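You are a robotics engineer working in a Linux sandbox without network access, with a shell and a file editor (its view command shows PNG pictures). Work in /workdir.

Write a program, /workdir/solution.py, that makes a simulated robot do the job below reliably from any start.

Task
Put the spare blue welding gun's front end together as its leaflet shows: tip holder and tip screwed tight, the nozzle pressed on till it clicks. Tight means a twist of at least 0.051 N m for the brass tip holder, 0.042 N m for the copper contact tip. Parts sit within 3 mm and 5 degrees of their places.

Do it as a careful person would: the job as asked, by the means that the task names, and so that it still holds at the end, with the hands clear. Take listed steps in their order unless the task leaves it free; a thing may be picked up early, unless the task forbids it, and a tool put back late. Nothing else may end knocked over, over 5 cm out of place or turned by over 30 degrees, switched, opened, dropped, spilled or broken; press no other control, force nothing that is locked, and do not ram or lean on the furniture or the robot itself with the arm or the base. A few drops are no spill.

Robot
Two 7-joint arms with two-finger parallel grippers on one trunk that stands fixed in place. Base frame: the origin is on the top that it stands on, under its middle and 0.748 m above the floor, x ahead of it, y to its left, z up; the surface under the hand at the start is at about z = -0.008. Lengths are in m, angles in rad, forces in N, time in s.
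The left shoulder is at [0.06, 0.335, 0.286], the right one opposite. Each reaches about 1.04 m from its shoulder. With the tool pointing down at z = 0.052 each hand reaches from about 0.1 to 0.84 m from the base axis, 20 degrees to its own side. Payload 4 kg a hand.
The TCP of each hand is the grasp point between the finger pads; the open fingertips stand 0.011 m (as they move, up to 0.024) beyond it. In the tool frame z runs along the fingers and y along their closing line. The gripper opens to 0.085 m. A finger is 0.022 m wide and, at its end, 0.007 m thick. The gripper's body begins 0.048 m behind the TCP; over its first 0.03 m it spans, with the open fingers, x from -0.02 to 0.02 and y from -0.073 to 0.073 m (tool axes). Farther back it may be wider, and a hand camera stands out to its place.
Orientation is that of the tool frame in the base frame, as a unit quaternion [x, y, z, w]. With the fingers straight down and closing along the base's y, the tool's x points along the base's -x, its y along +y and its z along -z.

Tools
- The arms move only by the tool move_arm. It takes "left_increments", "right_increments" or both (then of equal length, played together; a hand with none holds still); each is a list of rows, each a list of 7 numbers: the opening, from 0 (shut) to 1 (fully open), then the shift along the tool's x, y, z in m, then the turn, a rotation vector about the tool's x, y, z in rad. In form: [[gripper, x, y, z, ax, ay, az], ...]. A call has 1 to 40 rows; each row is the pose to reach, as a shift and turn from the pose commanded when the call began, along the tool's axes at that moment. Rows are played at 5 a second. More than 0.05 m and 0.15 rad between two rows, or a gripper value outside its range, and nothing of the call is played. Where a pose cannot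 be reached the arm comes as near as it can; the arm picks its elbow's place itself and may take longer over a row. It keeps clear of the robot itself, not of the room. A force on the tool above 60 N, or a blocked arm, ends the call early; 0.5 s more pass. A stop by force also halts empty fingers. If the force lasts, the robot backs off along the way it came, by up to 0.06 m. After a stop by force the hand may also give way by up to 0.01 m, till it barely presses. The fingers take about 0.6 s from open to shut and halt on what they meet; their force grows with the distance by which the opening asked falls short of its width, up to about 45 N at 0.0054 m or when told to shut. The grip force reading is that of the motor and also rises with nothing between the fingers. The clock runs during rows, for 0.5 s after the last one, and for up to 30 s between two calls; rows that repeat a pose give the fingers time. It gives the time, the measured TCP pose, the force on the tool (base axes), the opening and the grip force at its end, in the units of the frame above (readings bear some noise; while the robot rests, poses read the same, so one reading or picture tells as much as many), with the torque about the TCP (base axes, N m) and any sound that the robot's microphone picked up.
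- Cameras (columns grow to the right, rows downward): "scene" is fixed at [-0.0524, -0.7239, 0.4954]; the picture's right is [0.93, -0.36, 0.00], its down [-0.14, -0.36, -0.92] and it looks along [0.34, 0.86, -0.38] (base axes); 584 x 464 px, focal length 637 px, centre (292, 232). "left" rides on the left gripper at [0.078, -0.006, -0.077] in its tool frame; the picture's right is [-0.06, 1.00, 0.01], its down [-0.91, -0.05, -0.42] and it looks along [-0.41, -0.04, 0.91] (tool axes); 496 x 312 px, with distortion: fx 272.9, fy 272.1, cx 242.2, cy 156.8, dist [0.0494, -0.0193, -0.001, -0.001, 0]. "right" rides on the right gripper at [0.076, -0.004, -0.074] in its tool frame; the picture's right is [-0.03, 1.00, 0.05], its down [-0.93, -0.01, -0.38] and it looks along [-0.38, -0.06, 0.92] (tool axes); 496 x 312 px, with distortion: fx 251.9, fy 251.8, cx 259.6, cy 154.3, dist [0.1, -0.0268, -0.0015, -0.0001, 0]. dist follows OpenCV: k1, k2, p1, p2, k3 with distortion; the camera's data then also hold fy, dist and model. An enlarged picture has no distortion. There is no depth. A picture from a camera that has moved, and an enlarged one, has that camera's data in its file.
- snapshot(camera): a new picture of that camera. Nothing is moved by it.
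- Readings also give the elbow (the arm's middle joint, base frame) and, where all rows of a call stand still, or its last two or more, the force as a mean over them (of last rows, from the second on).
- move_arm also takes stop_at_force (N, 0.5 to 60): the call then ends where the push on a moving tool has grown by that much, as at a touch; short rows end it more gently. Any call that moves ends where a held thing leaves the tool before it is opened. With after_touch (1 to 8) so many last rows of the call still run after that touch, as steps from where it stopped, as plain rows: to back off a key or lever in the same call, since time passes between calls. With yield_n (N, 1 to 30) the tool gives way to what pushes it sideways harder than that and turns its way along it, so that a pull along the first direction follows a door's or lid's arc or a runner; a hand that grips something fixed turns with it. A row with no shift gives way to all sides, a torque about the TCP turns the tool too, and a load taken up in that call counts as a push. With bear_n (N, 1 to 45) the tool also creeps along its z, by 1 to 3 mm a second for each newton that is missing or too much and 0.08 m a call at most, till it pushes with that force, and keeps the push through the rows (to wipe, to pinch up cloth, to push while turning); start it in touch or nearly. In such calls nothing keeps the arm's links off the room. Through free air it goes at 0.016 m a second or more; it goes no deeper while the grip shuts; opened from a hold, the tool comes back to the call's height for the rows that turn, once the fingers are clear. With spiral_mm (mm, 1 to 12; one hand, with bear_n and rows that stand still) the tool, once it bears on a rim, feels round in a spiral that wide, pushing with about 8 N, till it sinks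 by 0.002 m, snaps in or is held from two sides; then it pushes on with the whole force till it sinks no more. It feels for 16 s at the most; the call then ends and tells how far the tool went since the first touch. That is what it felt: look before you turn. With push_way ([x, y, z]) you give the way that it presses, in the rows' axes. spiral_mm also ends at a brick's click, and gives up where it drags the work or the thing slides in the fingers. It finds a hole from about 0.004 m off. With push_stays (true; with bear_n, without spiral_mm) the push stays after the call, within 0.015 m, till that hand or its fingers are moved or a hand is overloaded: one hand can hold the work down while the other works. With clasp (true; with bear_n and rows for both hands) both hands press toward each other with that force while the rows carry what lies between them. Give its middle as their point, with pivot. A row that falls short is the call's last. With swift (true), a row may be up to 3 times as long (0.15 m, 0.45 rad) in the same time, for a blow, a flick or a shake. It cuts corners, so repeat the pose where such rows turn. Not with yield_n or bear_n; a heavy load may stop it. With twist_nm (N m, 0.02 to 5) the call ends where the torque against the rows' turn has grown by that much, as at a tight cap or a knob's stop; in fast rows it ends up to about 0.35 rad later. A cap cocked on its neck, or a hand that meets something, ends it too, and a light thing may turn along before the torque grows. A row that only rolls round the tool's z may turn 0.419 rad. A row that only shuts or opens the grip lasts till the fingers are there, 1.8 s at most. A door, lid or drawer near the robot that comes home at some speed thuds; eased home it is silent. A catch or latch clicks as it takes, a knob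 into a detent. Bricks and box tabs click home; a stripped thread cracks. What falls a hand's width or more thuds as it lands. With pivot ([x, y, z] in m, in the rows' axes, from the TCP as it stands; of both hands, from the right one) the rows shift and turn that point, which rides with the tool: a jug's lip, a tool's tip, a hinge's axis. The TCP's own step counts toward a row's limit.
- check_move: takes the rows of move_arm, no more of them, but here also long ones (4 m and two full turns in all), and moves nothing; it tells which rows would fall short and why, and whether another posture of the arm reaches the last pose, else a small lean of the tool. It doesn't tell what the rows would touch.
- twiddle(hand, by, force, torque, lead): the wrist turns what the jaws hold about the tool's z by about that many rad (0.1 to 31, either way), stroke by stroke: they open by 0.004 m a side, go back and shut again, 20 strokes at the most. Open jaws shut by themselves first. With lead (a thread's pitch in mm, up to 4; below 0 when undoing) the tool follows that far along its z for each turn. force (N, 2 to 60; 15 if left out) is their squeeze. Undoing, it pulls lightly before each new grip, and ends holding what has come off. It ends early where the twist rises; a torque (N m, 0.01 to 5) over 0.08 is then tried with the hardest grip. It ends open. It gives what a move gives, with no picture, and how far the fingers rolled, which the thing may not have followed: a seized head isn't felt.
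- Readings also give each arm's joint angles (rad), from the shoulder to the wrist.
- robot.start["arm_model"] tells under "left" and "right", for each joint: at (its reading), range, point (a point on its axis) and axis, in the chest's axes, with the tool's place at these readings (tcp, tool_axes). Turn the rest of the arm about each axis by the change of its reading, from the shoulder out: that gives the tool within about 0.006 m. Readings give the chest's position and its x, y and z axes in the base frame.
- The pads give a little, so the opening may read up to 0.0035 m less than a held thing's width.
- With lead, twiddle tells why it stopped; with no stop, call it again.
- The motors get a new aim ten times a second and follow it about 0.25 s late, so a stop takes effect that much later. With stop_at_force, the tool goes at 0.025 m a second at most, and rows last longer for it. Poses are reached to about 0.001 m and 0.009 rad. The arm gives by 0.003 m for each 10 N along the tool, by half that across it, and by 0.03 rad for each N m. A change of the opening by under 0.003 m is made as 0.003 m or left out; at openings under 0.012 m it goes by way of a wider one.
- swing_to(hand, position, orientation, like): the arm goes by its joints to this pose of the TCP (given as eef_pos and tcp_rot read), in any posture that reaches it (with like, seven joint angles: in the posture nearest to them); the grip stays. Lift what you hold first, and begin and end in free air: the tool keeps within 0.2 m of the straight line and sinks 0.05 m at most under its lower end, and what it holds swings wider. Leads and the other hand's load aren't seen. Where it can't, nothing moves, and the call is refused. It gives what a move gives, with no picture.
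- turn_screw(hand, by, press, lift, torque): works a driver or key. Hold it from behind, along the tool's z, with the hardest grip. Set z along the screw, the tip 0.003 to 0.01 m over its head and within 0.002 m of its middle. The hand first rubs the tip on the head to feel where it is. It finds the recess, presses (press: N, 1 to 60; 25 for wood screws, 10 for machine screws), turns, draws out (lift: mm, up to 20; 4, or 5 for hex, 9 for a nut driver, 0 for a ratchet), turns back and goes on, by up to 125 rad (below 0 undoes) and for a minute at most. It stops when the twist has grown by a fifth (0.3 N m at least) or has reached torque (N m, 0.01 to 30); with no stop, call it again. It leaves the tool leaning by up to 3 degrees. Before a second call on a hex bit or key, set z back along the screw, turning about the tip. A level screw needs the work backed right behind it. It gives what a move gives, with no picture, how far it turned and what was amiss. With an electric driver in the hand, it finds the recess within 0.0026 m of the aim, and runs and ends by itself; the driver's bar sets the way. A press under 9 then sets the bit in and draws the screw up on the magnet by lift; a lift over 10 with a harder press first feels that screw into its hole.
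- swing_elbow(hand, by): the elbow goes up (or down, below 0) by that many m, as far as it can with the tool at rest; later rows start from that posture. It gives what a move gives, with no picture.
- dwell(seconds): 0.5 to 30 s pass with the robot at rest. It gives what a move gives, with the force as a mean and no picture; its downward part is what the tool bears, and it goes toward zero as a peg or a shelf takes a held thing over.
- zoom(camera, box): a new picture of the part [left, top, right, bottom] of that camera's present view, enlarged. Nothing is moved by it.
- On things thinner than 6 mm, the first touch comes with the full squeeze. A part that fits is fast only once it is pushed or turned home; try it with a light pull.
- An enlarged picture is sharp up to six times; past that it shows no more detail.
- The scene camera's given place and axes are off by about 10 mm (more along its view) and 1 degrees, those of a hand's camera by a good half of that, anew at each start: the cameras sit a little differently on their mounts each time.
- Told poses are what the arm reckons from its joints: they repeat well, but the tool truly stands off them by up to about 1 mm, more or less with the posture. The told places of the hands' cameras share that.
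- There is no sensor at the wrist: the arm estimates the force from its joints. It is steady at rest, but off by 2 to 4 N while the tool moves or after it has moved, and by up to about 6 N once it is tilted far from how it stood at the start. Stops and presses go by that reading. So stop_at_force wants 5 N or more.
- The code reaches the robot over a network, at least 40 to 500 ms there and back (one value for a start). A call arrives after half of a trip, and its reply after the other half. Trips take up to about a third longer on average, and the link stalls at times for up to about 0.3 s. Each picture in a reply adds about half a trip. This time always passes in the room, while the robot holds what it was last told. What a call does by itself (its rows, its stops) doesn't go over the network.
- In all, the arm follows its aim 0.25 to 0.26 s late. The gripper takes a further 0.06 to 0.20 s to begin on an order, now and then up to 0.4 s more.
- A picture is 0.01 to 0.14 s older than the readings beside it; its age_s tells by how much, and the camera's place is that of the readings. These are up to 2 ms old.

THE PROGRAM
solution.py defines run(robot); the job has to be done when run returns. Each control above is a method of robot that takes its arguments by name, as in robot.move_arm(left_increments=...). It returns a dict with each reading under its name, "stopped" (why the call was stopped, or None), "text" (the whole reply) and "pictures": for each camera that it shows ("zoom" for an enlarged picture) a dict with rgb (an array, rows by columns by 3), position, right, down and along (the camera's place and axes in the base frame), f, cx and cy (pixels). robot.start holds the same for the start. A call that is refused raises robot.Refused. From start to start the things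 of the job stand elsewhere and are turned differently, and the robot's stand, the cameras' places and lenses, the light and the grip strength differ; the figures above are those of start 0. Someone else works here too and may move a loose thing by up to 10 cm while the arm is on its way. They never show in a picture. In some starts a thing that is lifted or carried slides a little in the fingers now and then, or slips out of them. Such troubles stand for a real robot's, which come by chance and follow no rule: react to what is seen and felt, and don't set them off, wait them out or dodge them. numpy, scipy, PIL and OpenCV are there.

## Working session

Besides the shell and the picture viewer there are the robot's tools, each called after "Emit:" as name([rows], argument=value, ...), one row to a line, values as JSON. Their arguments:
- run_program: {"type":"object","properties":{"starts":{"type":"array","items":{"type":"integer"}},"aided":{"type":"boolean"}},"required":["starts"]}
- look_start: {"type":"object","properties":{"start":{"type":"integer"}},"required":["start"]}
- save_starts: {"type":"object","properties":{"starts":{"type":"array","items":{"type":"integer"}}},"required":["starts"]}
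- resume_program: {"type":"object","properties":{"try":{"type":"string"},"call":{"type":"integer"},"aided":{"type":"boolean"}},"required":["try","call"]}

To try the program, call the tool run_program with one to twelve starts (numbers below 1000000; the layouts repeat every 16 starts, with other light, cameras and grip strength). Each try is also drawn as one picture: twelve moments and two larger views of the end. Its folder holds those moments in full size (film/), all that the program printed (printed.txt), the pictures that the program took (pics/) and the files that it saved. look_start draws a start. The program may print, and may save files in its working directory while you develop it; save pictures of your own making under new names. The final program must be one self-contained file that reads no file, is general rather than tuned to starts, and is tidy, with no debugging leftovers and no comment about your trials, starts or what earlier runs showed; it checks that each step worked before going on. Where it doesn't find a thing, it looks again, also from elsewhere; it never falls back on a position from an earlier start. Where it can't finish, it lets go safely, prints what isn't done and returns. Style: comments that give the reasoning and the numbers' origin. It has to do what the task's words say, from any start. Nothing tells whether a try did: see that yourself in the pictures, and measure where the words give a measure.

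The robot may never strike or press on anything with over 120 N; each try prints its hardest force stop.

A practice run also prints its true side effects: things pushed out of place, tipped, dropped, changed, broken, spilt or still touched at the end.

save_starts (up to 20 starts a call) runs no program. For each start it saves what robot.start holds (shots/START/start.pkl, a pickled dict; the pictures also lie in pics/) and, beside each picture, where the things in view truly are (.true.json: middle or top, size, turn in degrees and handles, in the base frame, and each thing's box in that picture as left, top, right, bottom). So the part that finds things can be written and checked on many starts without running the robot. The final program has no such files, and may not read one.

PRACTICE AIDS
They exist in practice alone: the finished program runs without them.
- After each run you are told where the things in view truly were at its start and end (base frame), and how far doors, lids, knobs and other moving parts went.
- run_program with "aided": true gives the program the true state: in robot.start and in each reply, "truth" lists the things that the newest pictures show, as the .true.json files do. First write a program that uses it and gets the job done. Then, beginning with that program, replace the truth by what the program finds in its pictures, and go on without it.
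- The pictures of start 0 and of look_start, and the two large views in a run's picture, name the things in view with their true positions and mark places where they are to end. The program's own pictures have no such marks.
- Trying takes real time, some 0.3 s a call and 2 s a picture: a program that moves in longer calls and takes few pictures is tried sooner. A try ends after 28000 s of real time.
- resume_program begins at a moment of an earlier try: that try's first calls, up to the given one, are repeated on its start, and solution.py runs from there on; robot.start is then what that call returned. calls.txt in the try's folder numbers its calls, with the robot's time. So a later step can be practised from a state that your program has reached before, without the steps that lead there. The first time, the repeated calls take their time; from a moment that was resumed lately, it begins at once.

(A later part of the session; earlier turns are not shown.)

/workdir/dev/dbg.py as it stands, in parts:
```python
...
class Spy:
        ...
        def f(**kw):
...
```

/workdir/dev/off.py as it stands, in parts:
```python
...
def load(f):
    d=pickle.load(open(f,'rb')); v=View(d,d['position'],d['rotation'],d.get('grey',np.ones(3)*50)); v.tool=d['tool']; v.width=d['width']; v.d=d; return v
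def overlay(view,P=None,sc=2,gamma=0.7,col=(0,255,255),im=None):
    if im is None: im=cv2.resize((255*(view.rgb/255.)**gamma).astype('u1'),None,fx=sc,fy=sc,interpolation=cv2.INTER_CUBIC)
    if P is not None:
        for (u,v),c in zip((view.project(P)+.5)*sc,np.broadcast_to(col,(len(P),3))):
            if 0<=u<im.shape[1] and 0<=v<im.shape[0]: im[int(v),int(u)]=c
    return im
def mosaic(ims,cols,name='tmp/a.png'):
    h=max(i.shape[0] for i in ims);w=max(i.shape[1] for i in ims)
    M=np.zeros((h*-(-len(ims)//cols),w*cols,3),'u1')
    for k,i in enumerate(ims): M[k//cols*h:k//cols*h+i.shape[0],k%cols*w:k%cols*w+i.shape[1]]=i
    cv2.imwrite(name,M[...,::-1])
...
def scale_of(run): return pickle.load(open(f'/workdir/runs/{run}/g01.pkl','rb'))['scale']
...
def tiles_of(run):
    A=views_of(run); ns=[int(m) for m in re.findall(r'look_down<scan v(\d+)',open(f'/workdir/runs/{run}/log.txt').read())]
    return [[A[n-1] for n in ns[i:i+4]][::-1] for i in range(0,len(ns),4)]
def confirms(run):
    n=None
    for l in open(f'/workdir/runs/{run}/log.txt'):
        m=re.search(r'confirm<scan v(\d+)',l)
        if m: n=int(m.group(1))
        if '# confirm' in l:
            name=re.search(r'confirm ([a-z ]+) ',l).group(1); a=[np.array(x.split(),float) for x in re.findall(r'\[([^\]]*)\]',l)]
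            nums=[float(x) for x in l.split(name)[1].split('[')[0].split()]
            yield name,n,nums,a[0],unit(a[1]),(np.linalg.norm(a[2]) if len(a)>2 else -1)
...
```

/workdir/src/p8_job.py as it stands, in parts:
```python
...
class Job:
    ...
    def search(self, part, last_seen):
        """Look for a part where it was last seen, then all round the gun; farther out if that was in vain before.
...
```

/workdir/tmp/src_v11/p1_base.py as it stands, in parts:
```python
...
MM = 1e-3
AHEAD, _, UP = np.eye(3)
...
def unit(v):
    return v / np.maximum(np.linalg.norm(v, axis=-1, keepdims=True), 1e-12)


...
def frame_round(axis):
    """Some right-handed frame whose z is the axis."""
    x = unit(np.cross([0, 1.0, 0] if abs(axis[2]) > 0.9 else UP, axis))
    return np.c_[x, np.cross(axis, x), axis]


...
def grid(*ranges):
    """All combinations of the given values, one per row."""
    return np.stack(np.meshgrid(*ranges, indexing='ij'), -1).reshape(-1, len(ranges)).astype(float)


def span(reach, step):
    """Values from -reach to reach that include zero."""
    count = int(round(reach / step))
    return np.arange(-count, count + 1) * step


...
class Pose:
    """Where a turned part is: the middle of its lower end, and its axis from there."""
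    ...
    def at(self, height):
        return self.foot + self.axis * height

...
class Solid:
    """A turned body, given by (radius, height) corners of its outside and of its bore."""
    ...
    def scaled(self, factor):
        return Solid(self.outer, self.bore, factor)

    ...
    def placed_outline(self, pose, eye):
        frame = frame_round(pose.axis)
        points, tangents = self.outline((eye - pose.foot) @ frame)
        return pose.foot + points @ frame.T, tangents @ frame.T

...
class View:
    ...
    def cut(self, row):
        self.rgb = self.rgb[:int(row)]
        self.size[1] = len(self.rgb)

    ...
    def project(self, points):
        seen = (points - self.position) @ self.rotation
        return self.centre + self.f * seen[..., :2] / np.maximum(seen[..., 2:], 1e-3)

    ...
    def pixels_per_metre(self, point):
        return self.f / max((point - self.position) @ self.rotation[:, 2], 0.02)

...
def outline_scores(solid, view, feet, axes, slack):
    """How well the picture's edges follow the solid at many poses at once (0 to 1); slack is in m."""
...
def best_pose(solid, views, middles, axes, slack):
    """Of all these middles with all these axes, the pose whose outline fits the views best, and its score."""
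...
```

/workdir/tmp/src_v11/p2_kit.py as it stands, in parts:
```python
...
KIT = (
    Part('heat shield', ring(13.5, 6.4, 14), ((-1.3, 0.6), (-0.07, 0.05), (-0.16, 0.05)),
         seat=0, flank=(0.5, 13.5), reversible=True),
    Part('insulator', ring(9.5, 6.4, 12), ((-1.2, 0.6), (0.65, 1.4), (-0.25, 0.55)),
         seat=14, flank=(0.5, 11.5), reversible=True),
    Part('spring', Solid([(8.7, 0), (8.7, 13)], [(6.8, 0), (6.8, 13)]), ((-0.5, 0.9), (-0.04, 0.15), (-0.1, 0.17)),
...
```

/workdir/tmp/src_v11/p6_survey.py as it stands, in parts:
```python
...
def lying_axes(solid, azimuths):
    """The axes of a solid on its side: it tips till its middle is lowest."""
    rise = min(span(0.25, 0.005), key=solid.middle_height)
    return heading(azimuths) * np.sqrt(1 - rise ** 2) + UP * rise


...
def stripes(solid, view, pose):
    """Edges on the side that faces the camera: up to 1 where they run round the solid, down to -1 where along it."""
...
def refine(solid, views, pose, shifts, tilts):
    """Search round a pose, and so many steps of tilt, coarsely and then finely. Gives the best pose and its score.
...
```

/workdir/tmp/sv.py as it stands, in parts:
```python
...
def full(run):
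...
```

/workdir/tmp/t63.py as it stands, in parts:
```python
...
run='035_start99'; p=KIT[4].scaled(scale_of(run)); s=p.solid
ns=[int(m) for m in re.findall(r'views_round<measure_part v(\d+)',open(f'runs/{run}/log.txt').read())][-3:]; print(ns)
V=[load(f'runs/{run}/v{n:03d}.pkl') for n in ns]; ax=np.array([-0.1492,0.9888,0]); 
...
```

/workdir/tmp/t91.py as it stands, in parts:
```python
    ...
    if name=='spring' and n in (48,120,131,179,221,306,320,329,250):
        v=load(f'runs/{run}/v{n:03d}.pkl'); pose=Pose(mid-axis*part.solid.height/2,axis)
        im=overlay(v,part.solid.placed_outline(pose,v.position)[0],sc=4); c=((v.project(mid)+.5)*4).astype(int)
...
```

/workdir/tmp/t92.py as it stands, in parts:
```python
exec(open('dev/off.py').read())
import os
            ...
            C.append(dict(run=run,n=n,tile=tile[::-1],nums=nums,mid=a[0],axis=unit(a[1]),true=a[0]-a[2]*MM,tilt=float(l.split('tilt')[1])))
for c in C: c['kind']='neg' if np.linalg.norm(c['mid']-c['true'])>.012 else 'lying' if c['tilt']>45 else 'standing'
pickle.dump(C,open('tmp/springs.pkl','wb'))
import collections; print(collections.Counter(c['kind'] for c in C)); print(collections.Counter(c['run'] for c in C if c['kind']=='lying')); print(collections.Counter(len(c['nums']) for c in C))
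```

```bash
cd /workdir && grep -H "# measure" runs/04*/log.txt | sed 's/runs.//; s/.log.txt: *# measure//' | awk '{i=3; if ($3 ~ /^[a-z]/) i=4; if ($i<0.31) print}' | cut -c1-170
```

```text
041_start129 diffuser 0.3031 [-1.6 -2.2 -1.2] [0.3515 0.9362 0.    ] gap [ 0.2 -1.5  0.1] tilt 90
041_start130 heat shield 0.2623 [ 0.  -2.4 -5.4] [0. 0. 1.] gap [ 0.1 -1.1  2.5] tilt 0
041_start130 heat shield 0.2835 [ 0.  -0.4 -5.4] [0. 0. 1.] gap [ 0.1 -0.9  2.7] tilt 0
041_start130 heat shield 0.1877 [ 1.   0.4 -2.7] [ 0.996  -0.0899  0.    ] gap [ 61.  -44.9  11.6] tilt 0
041_start130 heat shield 0.2707 [ 1.6 -0.2 -8.4] [0. 0. 1.] gap [-0.1 -1.1  2.8] tilt 0
041_start130 heat shield 0.2719 [ 0.4 -0.4 -4.8] [0. 0. 1.] gap [ 0.1 -1.   2.9] tilt 0
041_start130 heat shield 0.2202 [ 1.6 -0.4 -6. ] [-0.3562  0.9344  0.    ] gap [  38.  -117.     8.6] tilt 0
041_start130 heat shield 0.292 [ 0.   1.  -5.7] [-0.2955  0.9553  0.    ] gap [  38.  -116.2    3.1] tilt 0
041_start130 heat shield 0.2449 [ 1.6  0.8 -2.7] [ 0.9977 -0.0449 -0.05  ] gap [  77.8 -274.    11.9] tilt 0
041_start130 heat shield 0.1586 [ 0.8  1.4 -4.5] [ 0.9989 -0.0477  0.    ] gap [  78.6 -272.5    7.7] tilt 0
041_start130 heat shield 0.1512 [-3.2  0.  -8.4] [0.0097 1.     0.    ] gap [  65.7 -268.3    5.8] tilt 0
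041_start130 heat shield 0.1973 [ 2.8  0.4 -2.7] [0.9972 0.0749 0.    ] gap [  44.6 -209.7   11.7] tilt 0
041_start130 heat shield 0.2324 [ 3.4  1.  -6.6] [-0.0787  0.9856 -0.1494] gap [  36.5 -187.1    8.1] tilt 0
041_start130 heat shield 0.1482 [-5.  -0.2 -5.7] [0.0225 0.9942 0.1048] gap [  31.5 -187.3    2.5] tilt 0
041_start130 heat shield 0.151 [-3.2  0.  -8.4] [0.0347 0.9994 0.    ] gap [  66.2 -267.8    6.2] tilt 0
041_start134 spring 0.052 [ 5.8 -3.8 -7.8] [-0.9916 -0.1294  0.    ] gap [-188.1   14.9  -11.1] tilt 0
041_start136 heat shield 0.1268 [ 0.8  2.  -5.4] [-0.9737  0.1119 -0.1987] gap [-46.7 -47.2  -3.3] tilt 90
042_start151 diffuser 0.3017 [ 1.6 -3.2  0.6] [-0.0194 -0.9998  0.    ] gap [ 0.  -0.3  0.5] tilt 90
043_start161 spring 0.0141 [ 0.  -3.6 -0.9] [-0.1489  0.1489  0.9776] gap [   9.8 -101.     2.4] tilt 0
043_start161 diffuser 0.2894 [ 0.   0.  -1.5] [0.3515 0.9362 0.    ] gap [ 0.5 -1.  -0.1] tilt 90
043_start162 contact tip 0.2933 [1.6 1.6 1.2] [-0.6233 -0.782   0.    ] gap [ 1.6  1.6 -0. ] tilt 90
043_start162 contact tip 0.2372 [0.4 0.2 0.6] [ 0.0659 -0.9668 -0.2469] gap [ 0.3  0.9 -2.2] tilt 114
043_start163 spring 0.0124 [-4.6 -4.2 -6. ] [-0.2477 -0.0986  0.9638] gap [32.8 58.3 -6.3] tilt 0
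043_start163 nozzle 0.1497 [-4.6 -4.2  4.8] [ 0.5385 -0.8427  0.    ] gap [ 0.5 -1.2 -2.6] tilt 90
043_start163 nozzle 0.1684 [-3.8 -5.2  4.2] [ 0.584  -0.8118  0.    ] gap [ 0.7 -2.4 -1.8] tilt 90
043_start166 contact tip 0.2787 [-2.2  1.6  3.3] [ 0.9955 -0.0949  0.    ] gap [-1.4 -0.6 -0.6] tilt 90
043_start166 contact tip 0.2726 [0.  0.6 0. ] [ 0.9952 -0.0984  0.    ] gap [-1.5 -0.1 -0.3] tilt 90
043_start166 contact tip 0.2921 [-1.6 -2.8 -2.7] [0.0545 0.9985 0.    ] gap [ 1.3 -3.6  0.5] tilt 90
043_start166 contact tip 0.3094 [-1.8 -0.6  0.3] [ 0.9957 -0.0925  0.    ] gap [-1.8 -0.6 -0. ] tilt 90
043_start170 contact tip 0.1645 [ 0.  -1.4  1.5] [-0.9215 -0.3884  0.    ] gap [ 0.2 -1.7  0.3] tilt 90
043_start170 contact tip 0.1705 [-0.6 -1.   0. ] [-0.9232 -0.3843  0.    ] gap [ 0.2 -1.4  0.1] tilt 90
043_start170 contact tip 0.162 [-0.6 -0.8 -0.9] [-0.9234 -0.3838  0.    ] gap [ 0.2 -1.3 -0.1] tilt 90
043_start172 tip holder 0.0093 [-6.2 -5.  -4.8] [0.1494 0.     0.9888] gap [50.  -6.1 -2. ] tilt 0
044_start177 diffuser 0.2615 [ 1.  -1.2 -0.6] [-0.3444 -0.9388  0.    ] gap [-1.  -1.1  1.1] tilt 90
044_start184 insulator 0.014 [-3.4 -3.2 -4.8] [-0.0997  0.2465  0.964 ] gap [80.8 -9.1 -5.8] tilt 0
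044_start184 spring 0.2824 [-0.2 -0.6  0.3] [-0.9216 -0.3881  0.    ] gap [1.2 0.3 0.2] tilt 90
044_start184 spring 0.2061 [-0.8 -1.2 -0.3] [0.0511 0.0488 0.9975] gap [ 227.5 -433.2   -8.3] tilt 90
044_start184 spring 0.2128 [-1.   1.8 -4.5] [ 0.2944 -0.1472  0.9443] gap [ 172.1 -445.    -8. ] tilt 90
044_start184 spring 0.2077 [-0.8 -2.2  1.2] [ 0.2472 -0.0499  0.9677] gap [ 172.  -448.1   -6.6] tilt 90
044_start184 spring 0.1929 [-0.8  2.8  0.9] [ 0.0099 -0.1882  0.9821] gap [ 170.6 -445.1   -7. ] tilt 90
044_start187 tip holder 0.0755 [-3.6 -1.   5.1] [ 0.8739  0.4303 -0.226 ] gap [-4.4 -1.5  0.2] tilt 97
```

```bash
cd /workdir && cat > tmp/t93.py <<'E'
exec(open('dev/off.py').read())
ims=[]
for run,name,lim in (('043_start170','contact tip',.2),('044_start187','tip holder',.2),('044_start177','diffuser',.27),('043_start162','contact tip',.24)):
    part=[p for p in KIT if p.name==name][0].scaled(scale_of(run)); s=part.solid; vs=[]
    for l in open(f'runs/{run}/log.txt'):
        m=re.search(r'views_round<measure_part v(\d+)',l)
        if m: vs=(vs+[int(m.group(1))])[-3:]
        if '# measure '+name in l and float(l.split(name)[1].split()[0])<lim:
            a=[np.array(x.split(),float) for x in re.findall(r'\[([^\]]*)\]',l)]
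            V=[load(f'runs/{run}/v{n:03d}.pkl') for n in vs]; mid=V[0].d['target']+a[0]*MM; ax=unit(a[1])
            p,sc=refine(s,V,Pose(mid-ax*s.height/2,ax),grid(span(5, 1), span(5, 1), span(6, 1.5)) * MM,1); print(run,vs,sc,p.axis)
            for v in V:
                im=overlay(v,s.placed_outline(p,v.position)[0],sc=2); c=((v.project(mid)+.5)*2).astype(int)
                ims.append(im[max(c[1]-170,0):c[1]+170,max(c[0]-220,0):c[0]+220].copy())
            break
mosaic(ims,3)
E
python3 tmp/t93.py
```

```text
043_start170 [199, 200, 201] 0.16441352665424347 [-0.9215 -0.3884  0.    ]
044_start187 [119, 120, 121] 0.07552292197942734 [ 0.8739  0.4303 -0.226 ]
044_start177 [113, 114, 115] 0.26154306530952454 [-0.3444 -0.9388  0.    ]
043_start162 [153, 154, 155] 0.44610795378685 [ 0.0627 -0.9191 -0.3889]
```

View /workdir/tmp/a.png

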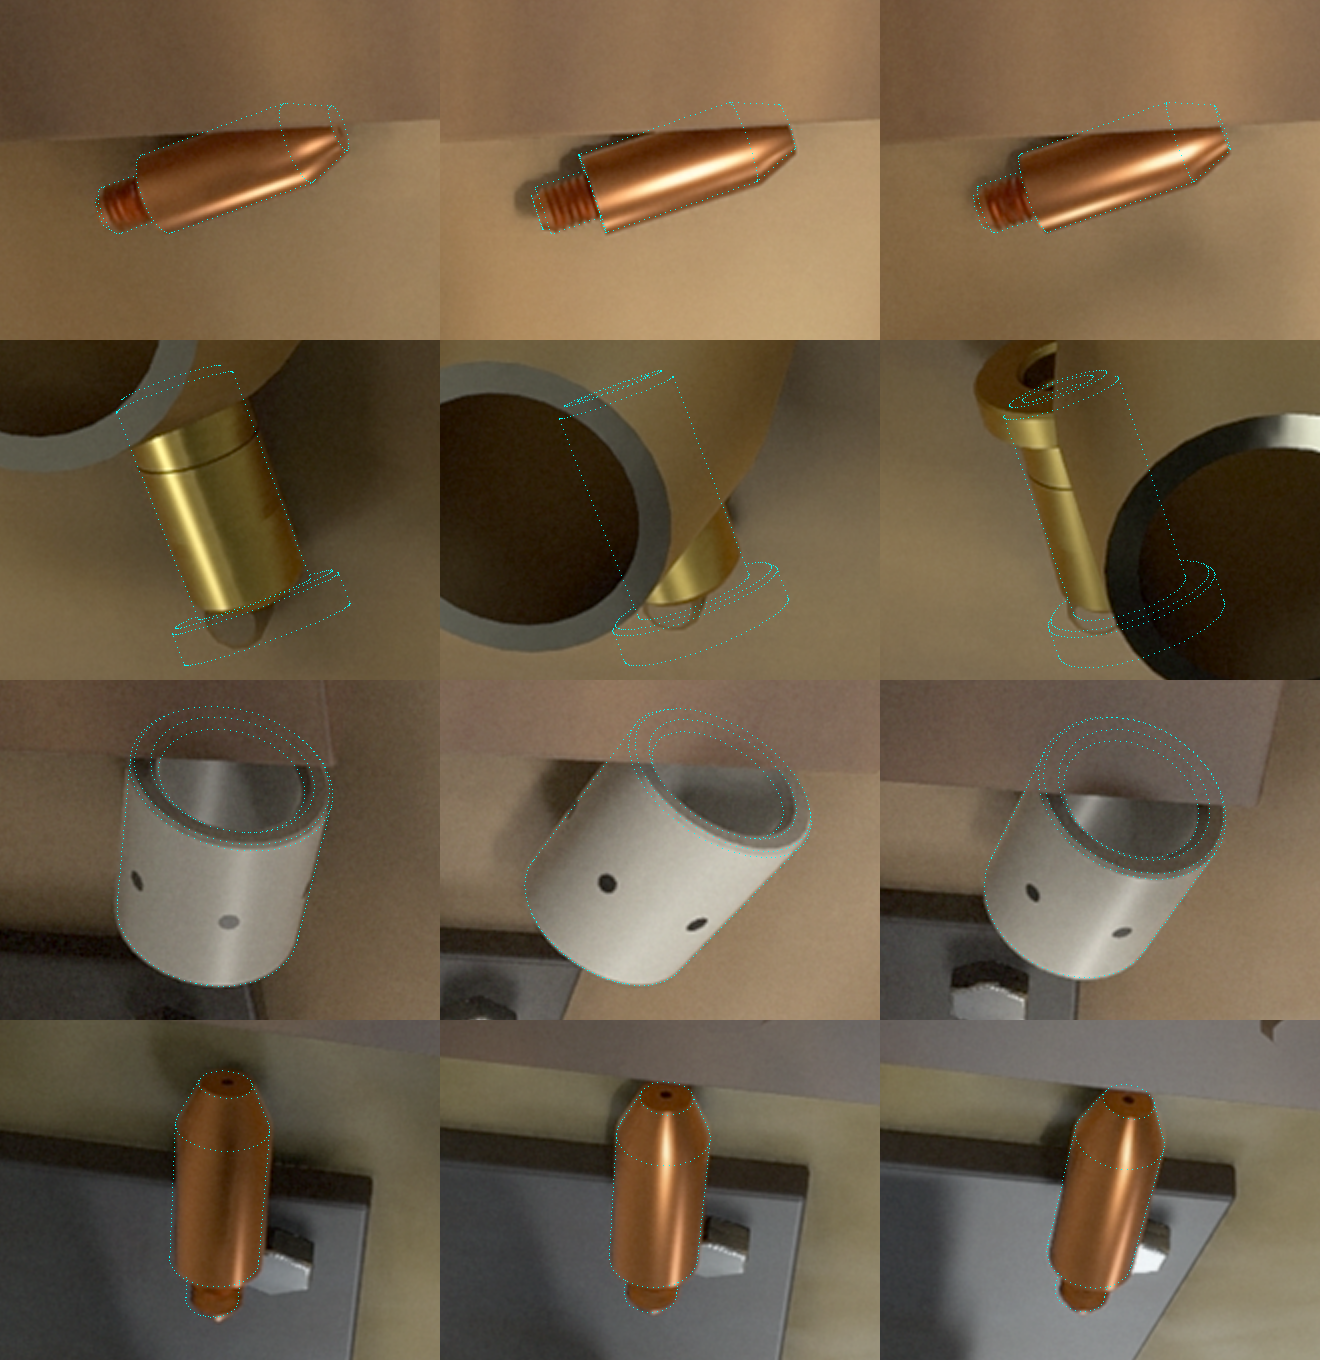

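```bash
cd /workdir && cat > tmp/t94.py <<'E'
exec(open('dev/off.py').read())
C=pickle.load(open('tmp/springs.pkl','rb'))
def ribbed(n,depth=.5,bore=True):
    z=np.linspace(0,13,2*n+1); g=depth*(np.arange(2*n+1)%2==0)
    return Solid(np.c_[8.7-g,z],np.c_[6.8+g,z] if bore else [(6.8,0),(6.8,13)])
ims=[]
for c in C:
    if c['kind']!='lying': continue
    run=c['run']; sc=scale_of(run); part=KIT[2].scaled(sc); v=load(f'runs/{run}/v{c["n"]:03d}.pkl'); T=[load(f'runs/{run}/v{n:03d}.pkl') for n in c['tile']]
    R=ribbed(6).scaled(sc); middle=v.d['target']; sight = frame_round(unit(middle - v.position)).T * MM
    lying = lying_axes(part.solid, np.arange(24) * np.pi / 24)
    p=best_pose(R, [v], middle + grid(span(4.5, 0.75), span(4.5, 0.75), [0]) @ sight, lying, 0.4 * MM)[0]
    shifts = grid(span(2, 1), span(2, 1), span(6, 2)) @ sight
    p,s=refine(R,[v,v,*T[1:]],p,shifts,3)
    q,s2=refine(R,[v,v,*T[1:]],Pose(middle-UP*R.height/2,UP),shifts,3)
    o=outline_scores(R,v,p.foot[None],p.axis,.3*MM)[0]
    print(run,c['n'],'old',c['nums'][:3],'new %.2f stand %.2f close %.2f'%(s,s2,o),'stripes %.2f'%stripes(R,v,p),((p.at(R.height/2)-c['true'])*1e3).round(1),p.axis.round(2),flush=True)
    im=overlay(v,part.solid.placed_outline(p,v.position)[0],sc=3); k=((v.project(c['true'])+.5)*3).astype(int)
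    ims.append(im[max(k[1]-130,0):k[1]+130,max(k[0]-130,0):k[0]+130].copy())
mosaic(ims,5)
E
python3 tmp/t94.py
```

```text
032_start107 126 old [0.0, 0.1765, 0.9821] new 0.22 stand 0.21 close 0.27 stripes 0.36 [ 1.5 -1.1  2.1] [-0.6   0.64 -0.48]
032_start107 142 old [0.0, 0.285, 0.9886] new 0.16 stand 0.20 close 0.25 stripes 0.46 [ 1.2 -1.4  0.9] [-0.44  0.81  0.38]
032_start107 216 old [0.0, 0.2342, 0.9168] new 0.19 stand 0.21 close 0.30 stripes 0.44 [ 2.3 -1.8  2.6] [-0.51  0.74 -0.43]
032_start107 231 old [0.0, 0.3446, 0.992] new 0.21 stand 0.20 close 0.32 stripes 0.48 [ 1.8 -2.7 -3.6] [-0.64  0.57  0.51]
032_start107 301 old [0.0, 0.174, 0.9177] new 0.20 stand 0.23 close 0.26 stripes 0.26 [ 1.3 -1.   0.5] [-0.6   0.6  -0.52]
032_start107 317 old [0.0, 0.268, 0.9841] new 0.21 stand 0.21 close 0.32 stripes 0.34 [-0.  -2.8 -4.1] [-0.47  0.74  0.48]
032_start107 389 old [0.0, 0.2989, 0.8884] new 0.22 stand 0.20 close 0.33 stripes 0.40 [2.8 0.4 2.4] [-0.58  0.76 -0.29]
032_start107 405 old [0.0, 0.377, 0.9945] new 0.19 stand 0.20 close 0.31 stripes 0.47 [ 1.9 -1.6  1. ] [-0.52  0.8   0.29]
032_start99 97 old [0.0, 0.1213, 0.9285] new 0.14 stand 0.19 close 0.22 stripes 0.39 [-1.   0.6  0.6] [-0.79  0.43 -0.43]
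032_start99 170 old [0.0, 0.3546, 0.9378] new 0.17 stand 0.16 close 0.27 stripes 0.47 [ 1.5 -0.7  2.4] [-0.82  0.38 -0.43]
044_start176 94 old [0.3788, 0.3615, 0.8703] new 0.15 stand 0.15 close 0.24 stripes 0.18 [5.9 1.3 5.1] [ 0.1   0.86 -0.51]
044_start184 120 old [0.4556, 0.4003, 0.9127] new 0.23 stand 0.20 close 0.35 stripes 0.31 [ 6.   4.4 -1.2] [0.71 0.47 0.52]
044_start184 131 old [0.4179, 0.235, 0.7157] new 0.14 stand 0.16 close 0.15 stripes 0.22 [ 1.3  2.2 -4.1] [-0.79  0.34 -0.51]
044_start184 139 old [0.338, 0.2808, 0.6897] new 0.13 stand 0.19 close 0.23 stripes 0.43 [ 1.5  8.1 -3.8] [-0.25  0.92 -0.3 ]
044_start184 179 old [-0.2784, 0.2884, 0.9916] new 0.17 stand 0.23 close 0.15 stripes 0.16 [ 2.9 -2.1  4.2] [-0.87  0.12 -0.47]
044_start184 221 old [0.434, 0.2394, 0.6888] new 0.16 stand 0.16 close 0.27 stripes 0.50 [ 3.6  2.2 -2.4] [-0.4   0.83 -0.39]
044_start184 229 old [0.3801, 0.2377, 0.6563] new 0.16 stand 0.17 close 0.26 stripes 0.44 [ 3.8  2.4 -1.5] [-0.4   0.83 -0.39]
044_start184 306 old [-0.4198, 0.2322, 0.9864] new 0.17 stand 0.20 close 0.32 stripes 0.51 [ 1.9 -1.6  5.2] [-0.35  0.85 -0.39]
044_start184 312 old [-0.1602, 0.3054, 0.9381] new 0.17 stand 0.21 close 0.14 stripes -0.05 [ 2.1  2.7 -0.3] [-0.9  -0.22 -0.39]
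```

View /workdir/tmp/a.png

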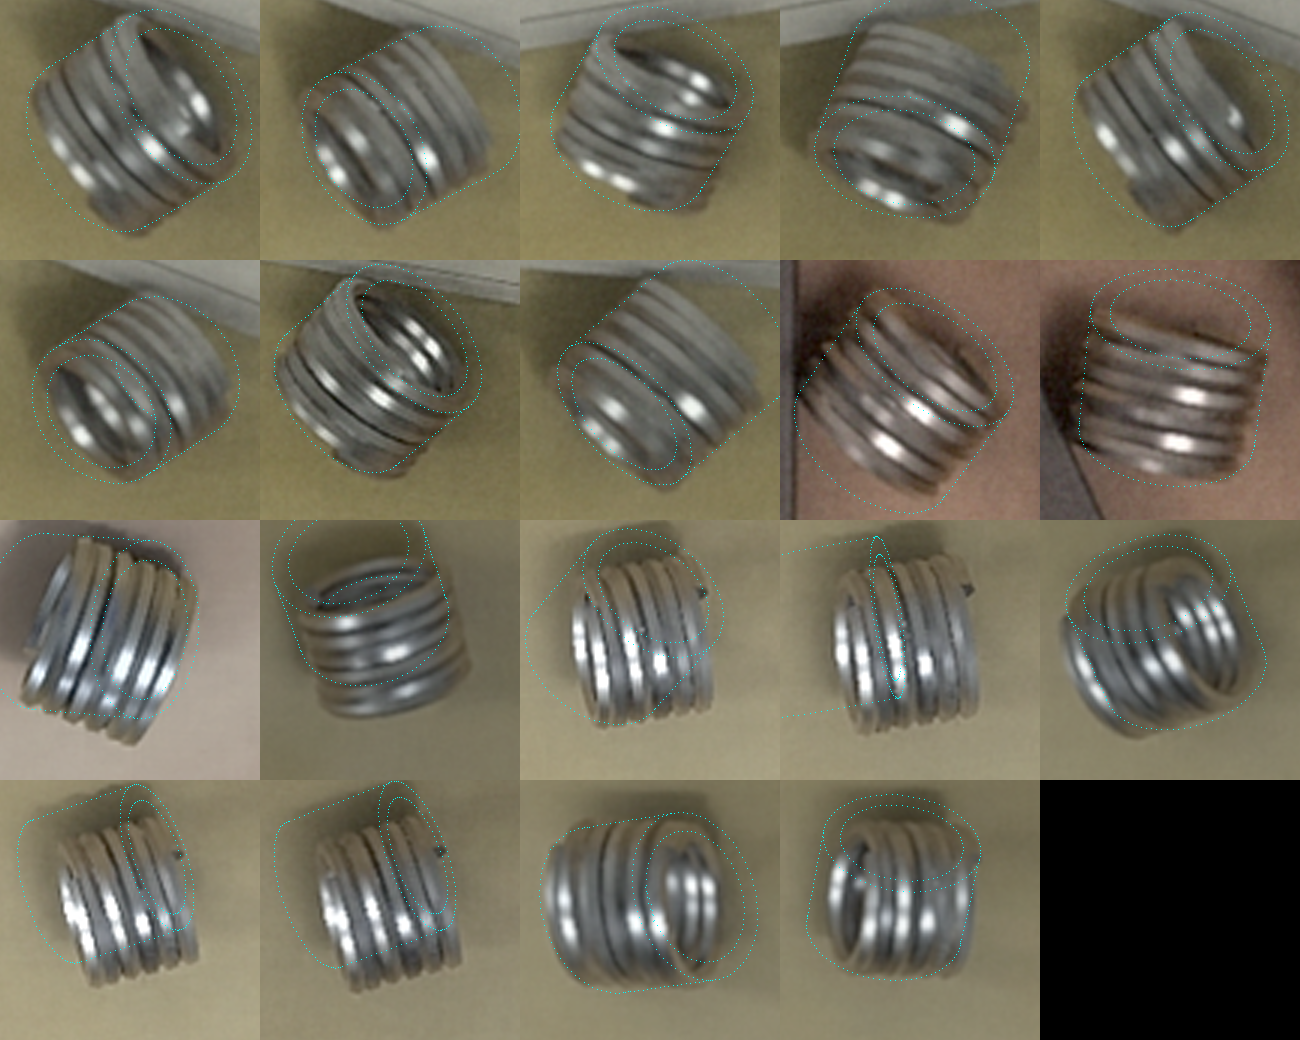

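```bash
cd /workdir && cat > tmp/t94.py <<'E'
exec(open('dev/off.py').read())
C=pickle.load(open('tmp/springs.pkl','rb'))
def ribbed(n,depth=.5,bore=True):
    z=np.linspace(0,13,2*n+1); g=depth*(np.arange(2*n+1)%2==0)
    return Solid(np.c_[8.7-g,z],np.c_[6.8+g,z] if bore else [(6.8,0),(6.8,13)])
_os=outline_scores; W=float(sys.argv[2])
def outline_scores(solid,view,feet,axes,slack):
    s=_os(solid,view,feet,axes,slack)
    if view.pixels_per_metre(feet.mean(0))>2500: s=(1-W)*s+W*_os(R,view,feet,axes,max(slack,.6*MM))
    return s
ims=[]
for c in C:
    if c['kind']!=sys.argv[1]: continue
    run=c['run']; sc=scale_of(run); part=KIT[2].scaled(sc); v=load(f'runs/{run}/v{c["n"]:03d}.pkl'); T=[load(f'runs/{run}/v{n:03d}.pkl') for n in c['tile']]
    R=ribbed(6).scaled(sc); S=part.solid; middle=v.d['target']; sight = frame_round(unit(middle - v.position)).T * MM
    lying = lying_axes(part.solid, np.arange(24) * np.pi / 24)
    p=best_pose(S, [v], middle + grid(span(4.5, 0.75), span(4.5, 0.75), [0]) @ sight, lying, 0.4 * MM)[0]
    shifts = grid(span(2, 1), span(2, 1), span(6, 2)) @ sight
    p,s=refine(S,[v,v,*T[1:]],p,shifts,3)
    q,s2=refine(S,[v,v,*T[1:]],Pose(middle-UP*R.height/2,UP),shifts,3)
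    o=_os(R,v,p.foot[None],p.axis,.6*MM)[0]; o2=_os(S,v,p.foot[None],p.axis,.3*MM)[0]
    print(run,c['n'],'old',c['nums'][:3],'new %.2f stand %.2f ribs %.2f plain %.2f'%(s,s2,o,o2),'stripes %.2f'%stripes(R,v,p),((p.at(R.height/2)-c['true'])*1e3).round(1),p.axis.round(2),round(v.pixels_per_metre(middle)),round(T[1].pixels_per_metre(middle)),flush=True)
    im=overlay(v,part.solid.placed_outline(p,v.position)[0],sc=3); k=((v.project(c['true'])+.5)*3).astype(int)
    ims.append(im[max(k[1]-130,0):k[1]+130,max(k[0]-130,0):k[0]+130].copy())
mosaic(ims,5)
E
python3 tmp/t94.py lying .5
```

```text
032_start107 126 old [0.0, 0.1765, 0.9821] new 0.27 stand 0.26 ribs 0.29 plain 0.35 stripes 0.46 [ 0.3 -0.4 -1. ] [-0.71  0.71  0.  ] 3265 1242
032_start107 142 old [0.0, 0.285, 0.9886] new 0.22 stand 0.21 ribs 0.31 plain 0.36 stripes 0.37 [0.7 1.6 3.8] [-0.74  0.67  0.  ] 2996 1145
032_start107 216 old [0.0, 0.2342, 0.9168] new 0.26 stand 0.24 ribs 0.32 plain 0.33 stripes 0.41 [ 0.6 -0.5  0.4] [-0.71  0.71  0.  ] 2969 1145
032_start107 231 old [0.0, 0.3446, 0.992] new 0.25 stand 0.22 ribs 0.27 plain 0.32 stripes 0.48 [ 0.1 -0.9 -0.9] [-0.69  0.72  0.  ] 3214 1232
032_start107 301 old [0.0, 0.174, 0.9177] new 0.26 stand 0.24 ribs 0.30 plain 0.29 stripes 0.37 [ 0.5 -0.3 -1.2] [-0.72  0.69  0.  ] 3119 1209
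032_start107 317 old [0.0, 0.268, 0.9841] new 0.25 stand 0.24 ribs 0.33 plain 0.39 stripes 0.34 [ 0.3 -1.  -0.6] [-0.71  0.71  0.  ] 2852 1106
032_start107 389 old [0.0, 0.2989, 0.8884] new 0.29 stand 0.27 ribs 0.37 plain 0.32 stripes 0.40 [1.8 1.3 0.9] [-0.72  0.69  0.  ] 2954 1191
032_start107 405 old [0.0, 0.377, 0.9945] new 0.25 stand 0.20 ribs 0.26 plain 0.37 stripes 0.40 [0.6 0.3 2.2] [-0.72  0.69  0.  ] 3203 1220
032_start99 97 old [0.0, 0.1213, 0.9285] new 0.26 stand 0.16 ribs 0.40 plain 0.34 stripes 0.36 [-0.8  0.9 -1.7] [-0.82  0.57  0.  ] 3190 1203
032_start99 170 old [0.0, 0.3546, 0.9378] new 0.26 stand 0.16 ribs 0.43 plain 0.34 stripes 0.42 [-0.2  0.8 -1.6] [-0.82  0.57  0.  ] 3216 1209
044_start176 94 old [0.3788, 0.3615, 0.8703] new 0.28 stand 0.23 ribs 0.37 plain 0.32 stripes 0.44 [5.2 2.6 0.3] [0.7  0.53 0.47] 3465 1090
044_start184 120 old [0.4556, 0.4003, 0.9127] new 0.28 stand 0.27 ribs 0.39 plain 0.35 stripes 0.37 [ 4.3  3.8 -3. ] [0.92 0.38 0.  ] 3017 1136
044_start184 131 old [0.4179, 0.235, 0.7157] new 0.26 stand 0.20 ribs 0.31 plain 0.23 stripes 0.44 [ 2.4  1.3 -3.7] [-0.31  0.95  0.  ] 3074 1143
044_start184 139 old [0.338, 0.2808, 0.6897] new 0.25 stand 0.23 ribs 0.26 plain 0.25 stripes 0.38 [ 3.1  1.6 -2. ] [-0.31  0.95  0.  ] 3203 1189
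044_start184 179 old [-0.2784, 0.2884, 0.9916] new 0.23 stand 0.26 ribs 0.37 plain 0.30 stripes 0.41 [0.6 1.1 0.7] [-0.2   0.98  0.  ] 3069 1153
044_start184 221 old [0.434, 0.2394, 0.6888] new 0.27 stand 0.19 ribs 0.28 plain 0.20 stripes 0.47 [ 3.3  1.3 -2.8] [-0.24  0.97  0.  ] 2989 1111
044_start184 229 old [0.3801, 0.2377, 0.6563] new 0.25 stand 0.18 ribs 0.26 plain 0.22 stripes 0.40 [ 2.6  0.9 -4.7] [-0.25  0.97  0.  ] 3053 1133
044_start184 306 old [-0.4198, 0.2322, 0.9864] new 0.22 stand 0.26 ribs 0.37 plain 0.28 stripes 0.47 [0.8 1.  1.4] [-0.16  0.99  0.  ] 3188 1198
044_start184 312 old [-0.1602, 0.3054, 0.9381] new 0.21 stand 0.25 ribs 0.25 plain 0.33 stripes 0.21 [ 0.8  0.9 -0.6] [-0.13  0.99  0.  ] 3000 1129
```

View /workdir/tmp/a.png

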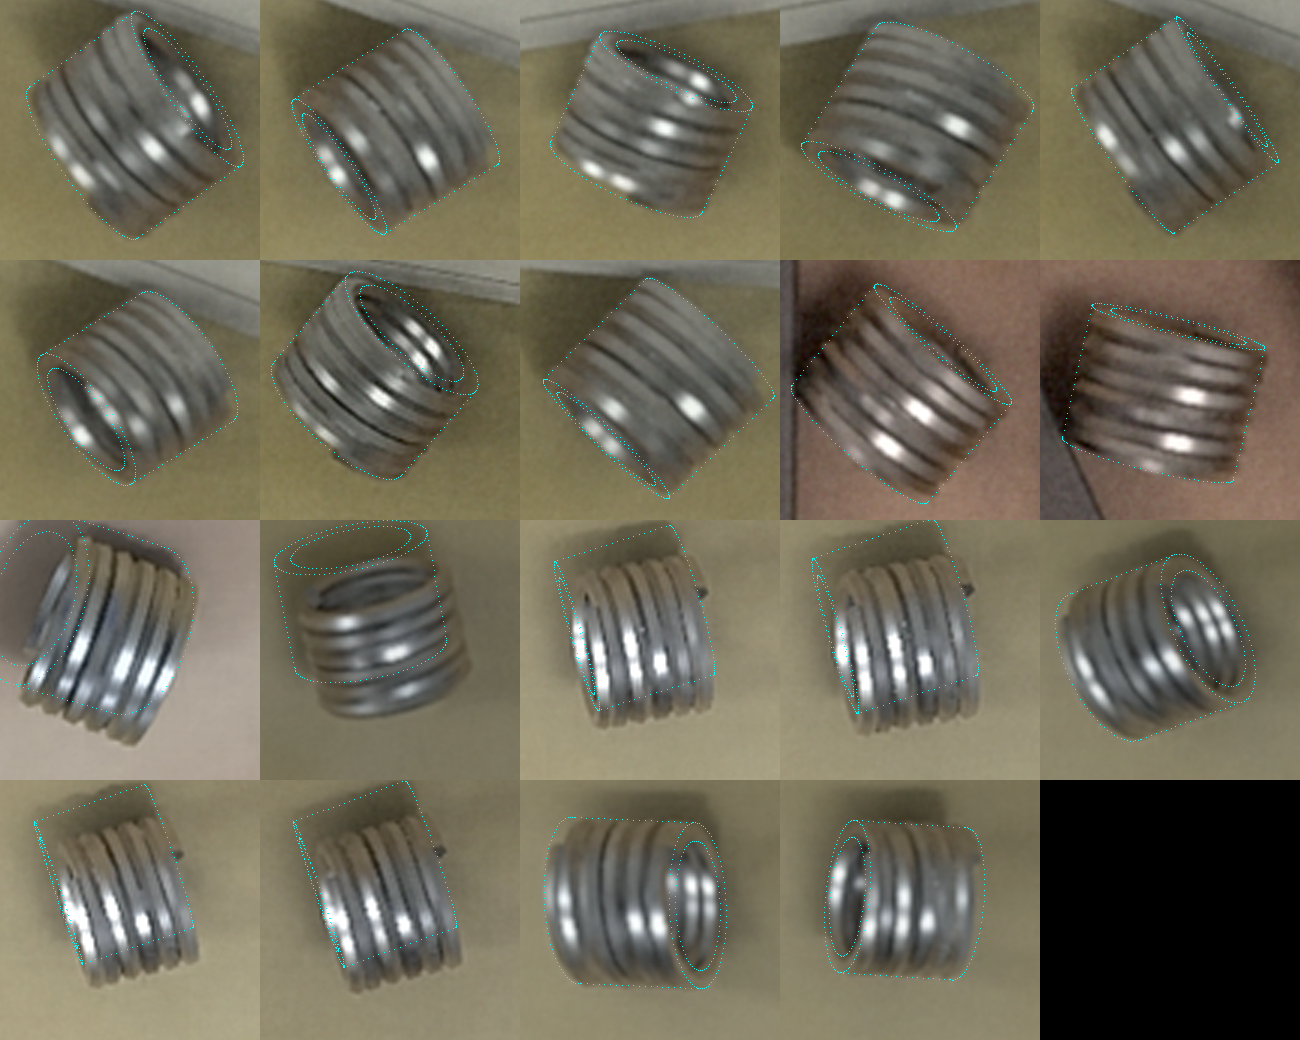

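```bash
cd /workdir && cat > tmp/t95.py <<'E'
exec(open('dev/off.py').read())
C=pickle.load(open('tmp/springs.pkl','rb'))
def coil_field(view,ppm,lv):
    key=round(ppm/200)
    if ('c',key) not in view._fields:
        px=ppm*MM; L=np.log(view.rgb.astype(np.float32).mean(2)+10)
        band=cv2.GaussianBlur(L,(0,0),.22*px)-cv2.GaussianBlur(L,(0,0),.45*px)
        gx,gy=cv2.Sobel(band,-1,1,0)*px/8,cv2.Sobel(band,-1,0,1)*px/8
        xx,yy,xy=(cv2.GaussianBlur(a*b,(0,0),.6*px) for a,b in((gx,gx),(gy,gy),(gx,gy)))
        view._fields['c',key]=np.dstack([xx-yy,2*xy])/(xx+yy+lv**2)[...,None]
    return view._fields['c',key]
ims=[]
for c in [c for c in C if c['kind']=='lying'][::2]+[c for c in C if c['kind']=='standing'][::14]+[c for c in C if c['run']=='044_start184' and c['n'] in(250,320,329,162,297)]:
    run=c['run']; v=load(f'runs/{run}/v{c["n"]:03d}.pkl'); f=coil_field(v,v.pixels_per_metre(c['mid']),.02)
    hsv=np.dstack([(np.arctan2(f[...,1],f[...,0])/np.pi*90)%180,np.full(f.shape[:2],255),np.linalg.norm(f,axis=2)*255]).astype('u1')
    k=(v.project(c['mid'])+.5).astype(int); cut=lambda im: cv2.resize(im[max(k[1]-45,0):k[1]+45,max(k[0]-45,0):k[0]+45],None,fx=2,fy=2)
    ims+=[cut(overlay(v,sc=1)),cut(cv2.cvtColor(hsv,cv2.COLOR_HSV2RGB))]
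mosaic(ims,8)
E
python3 tmp/t95.py
```

```text
(no output)
```

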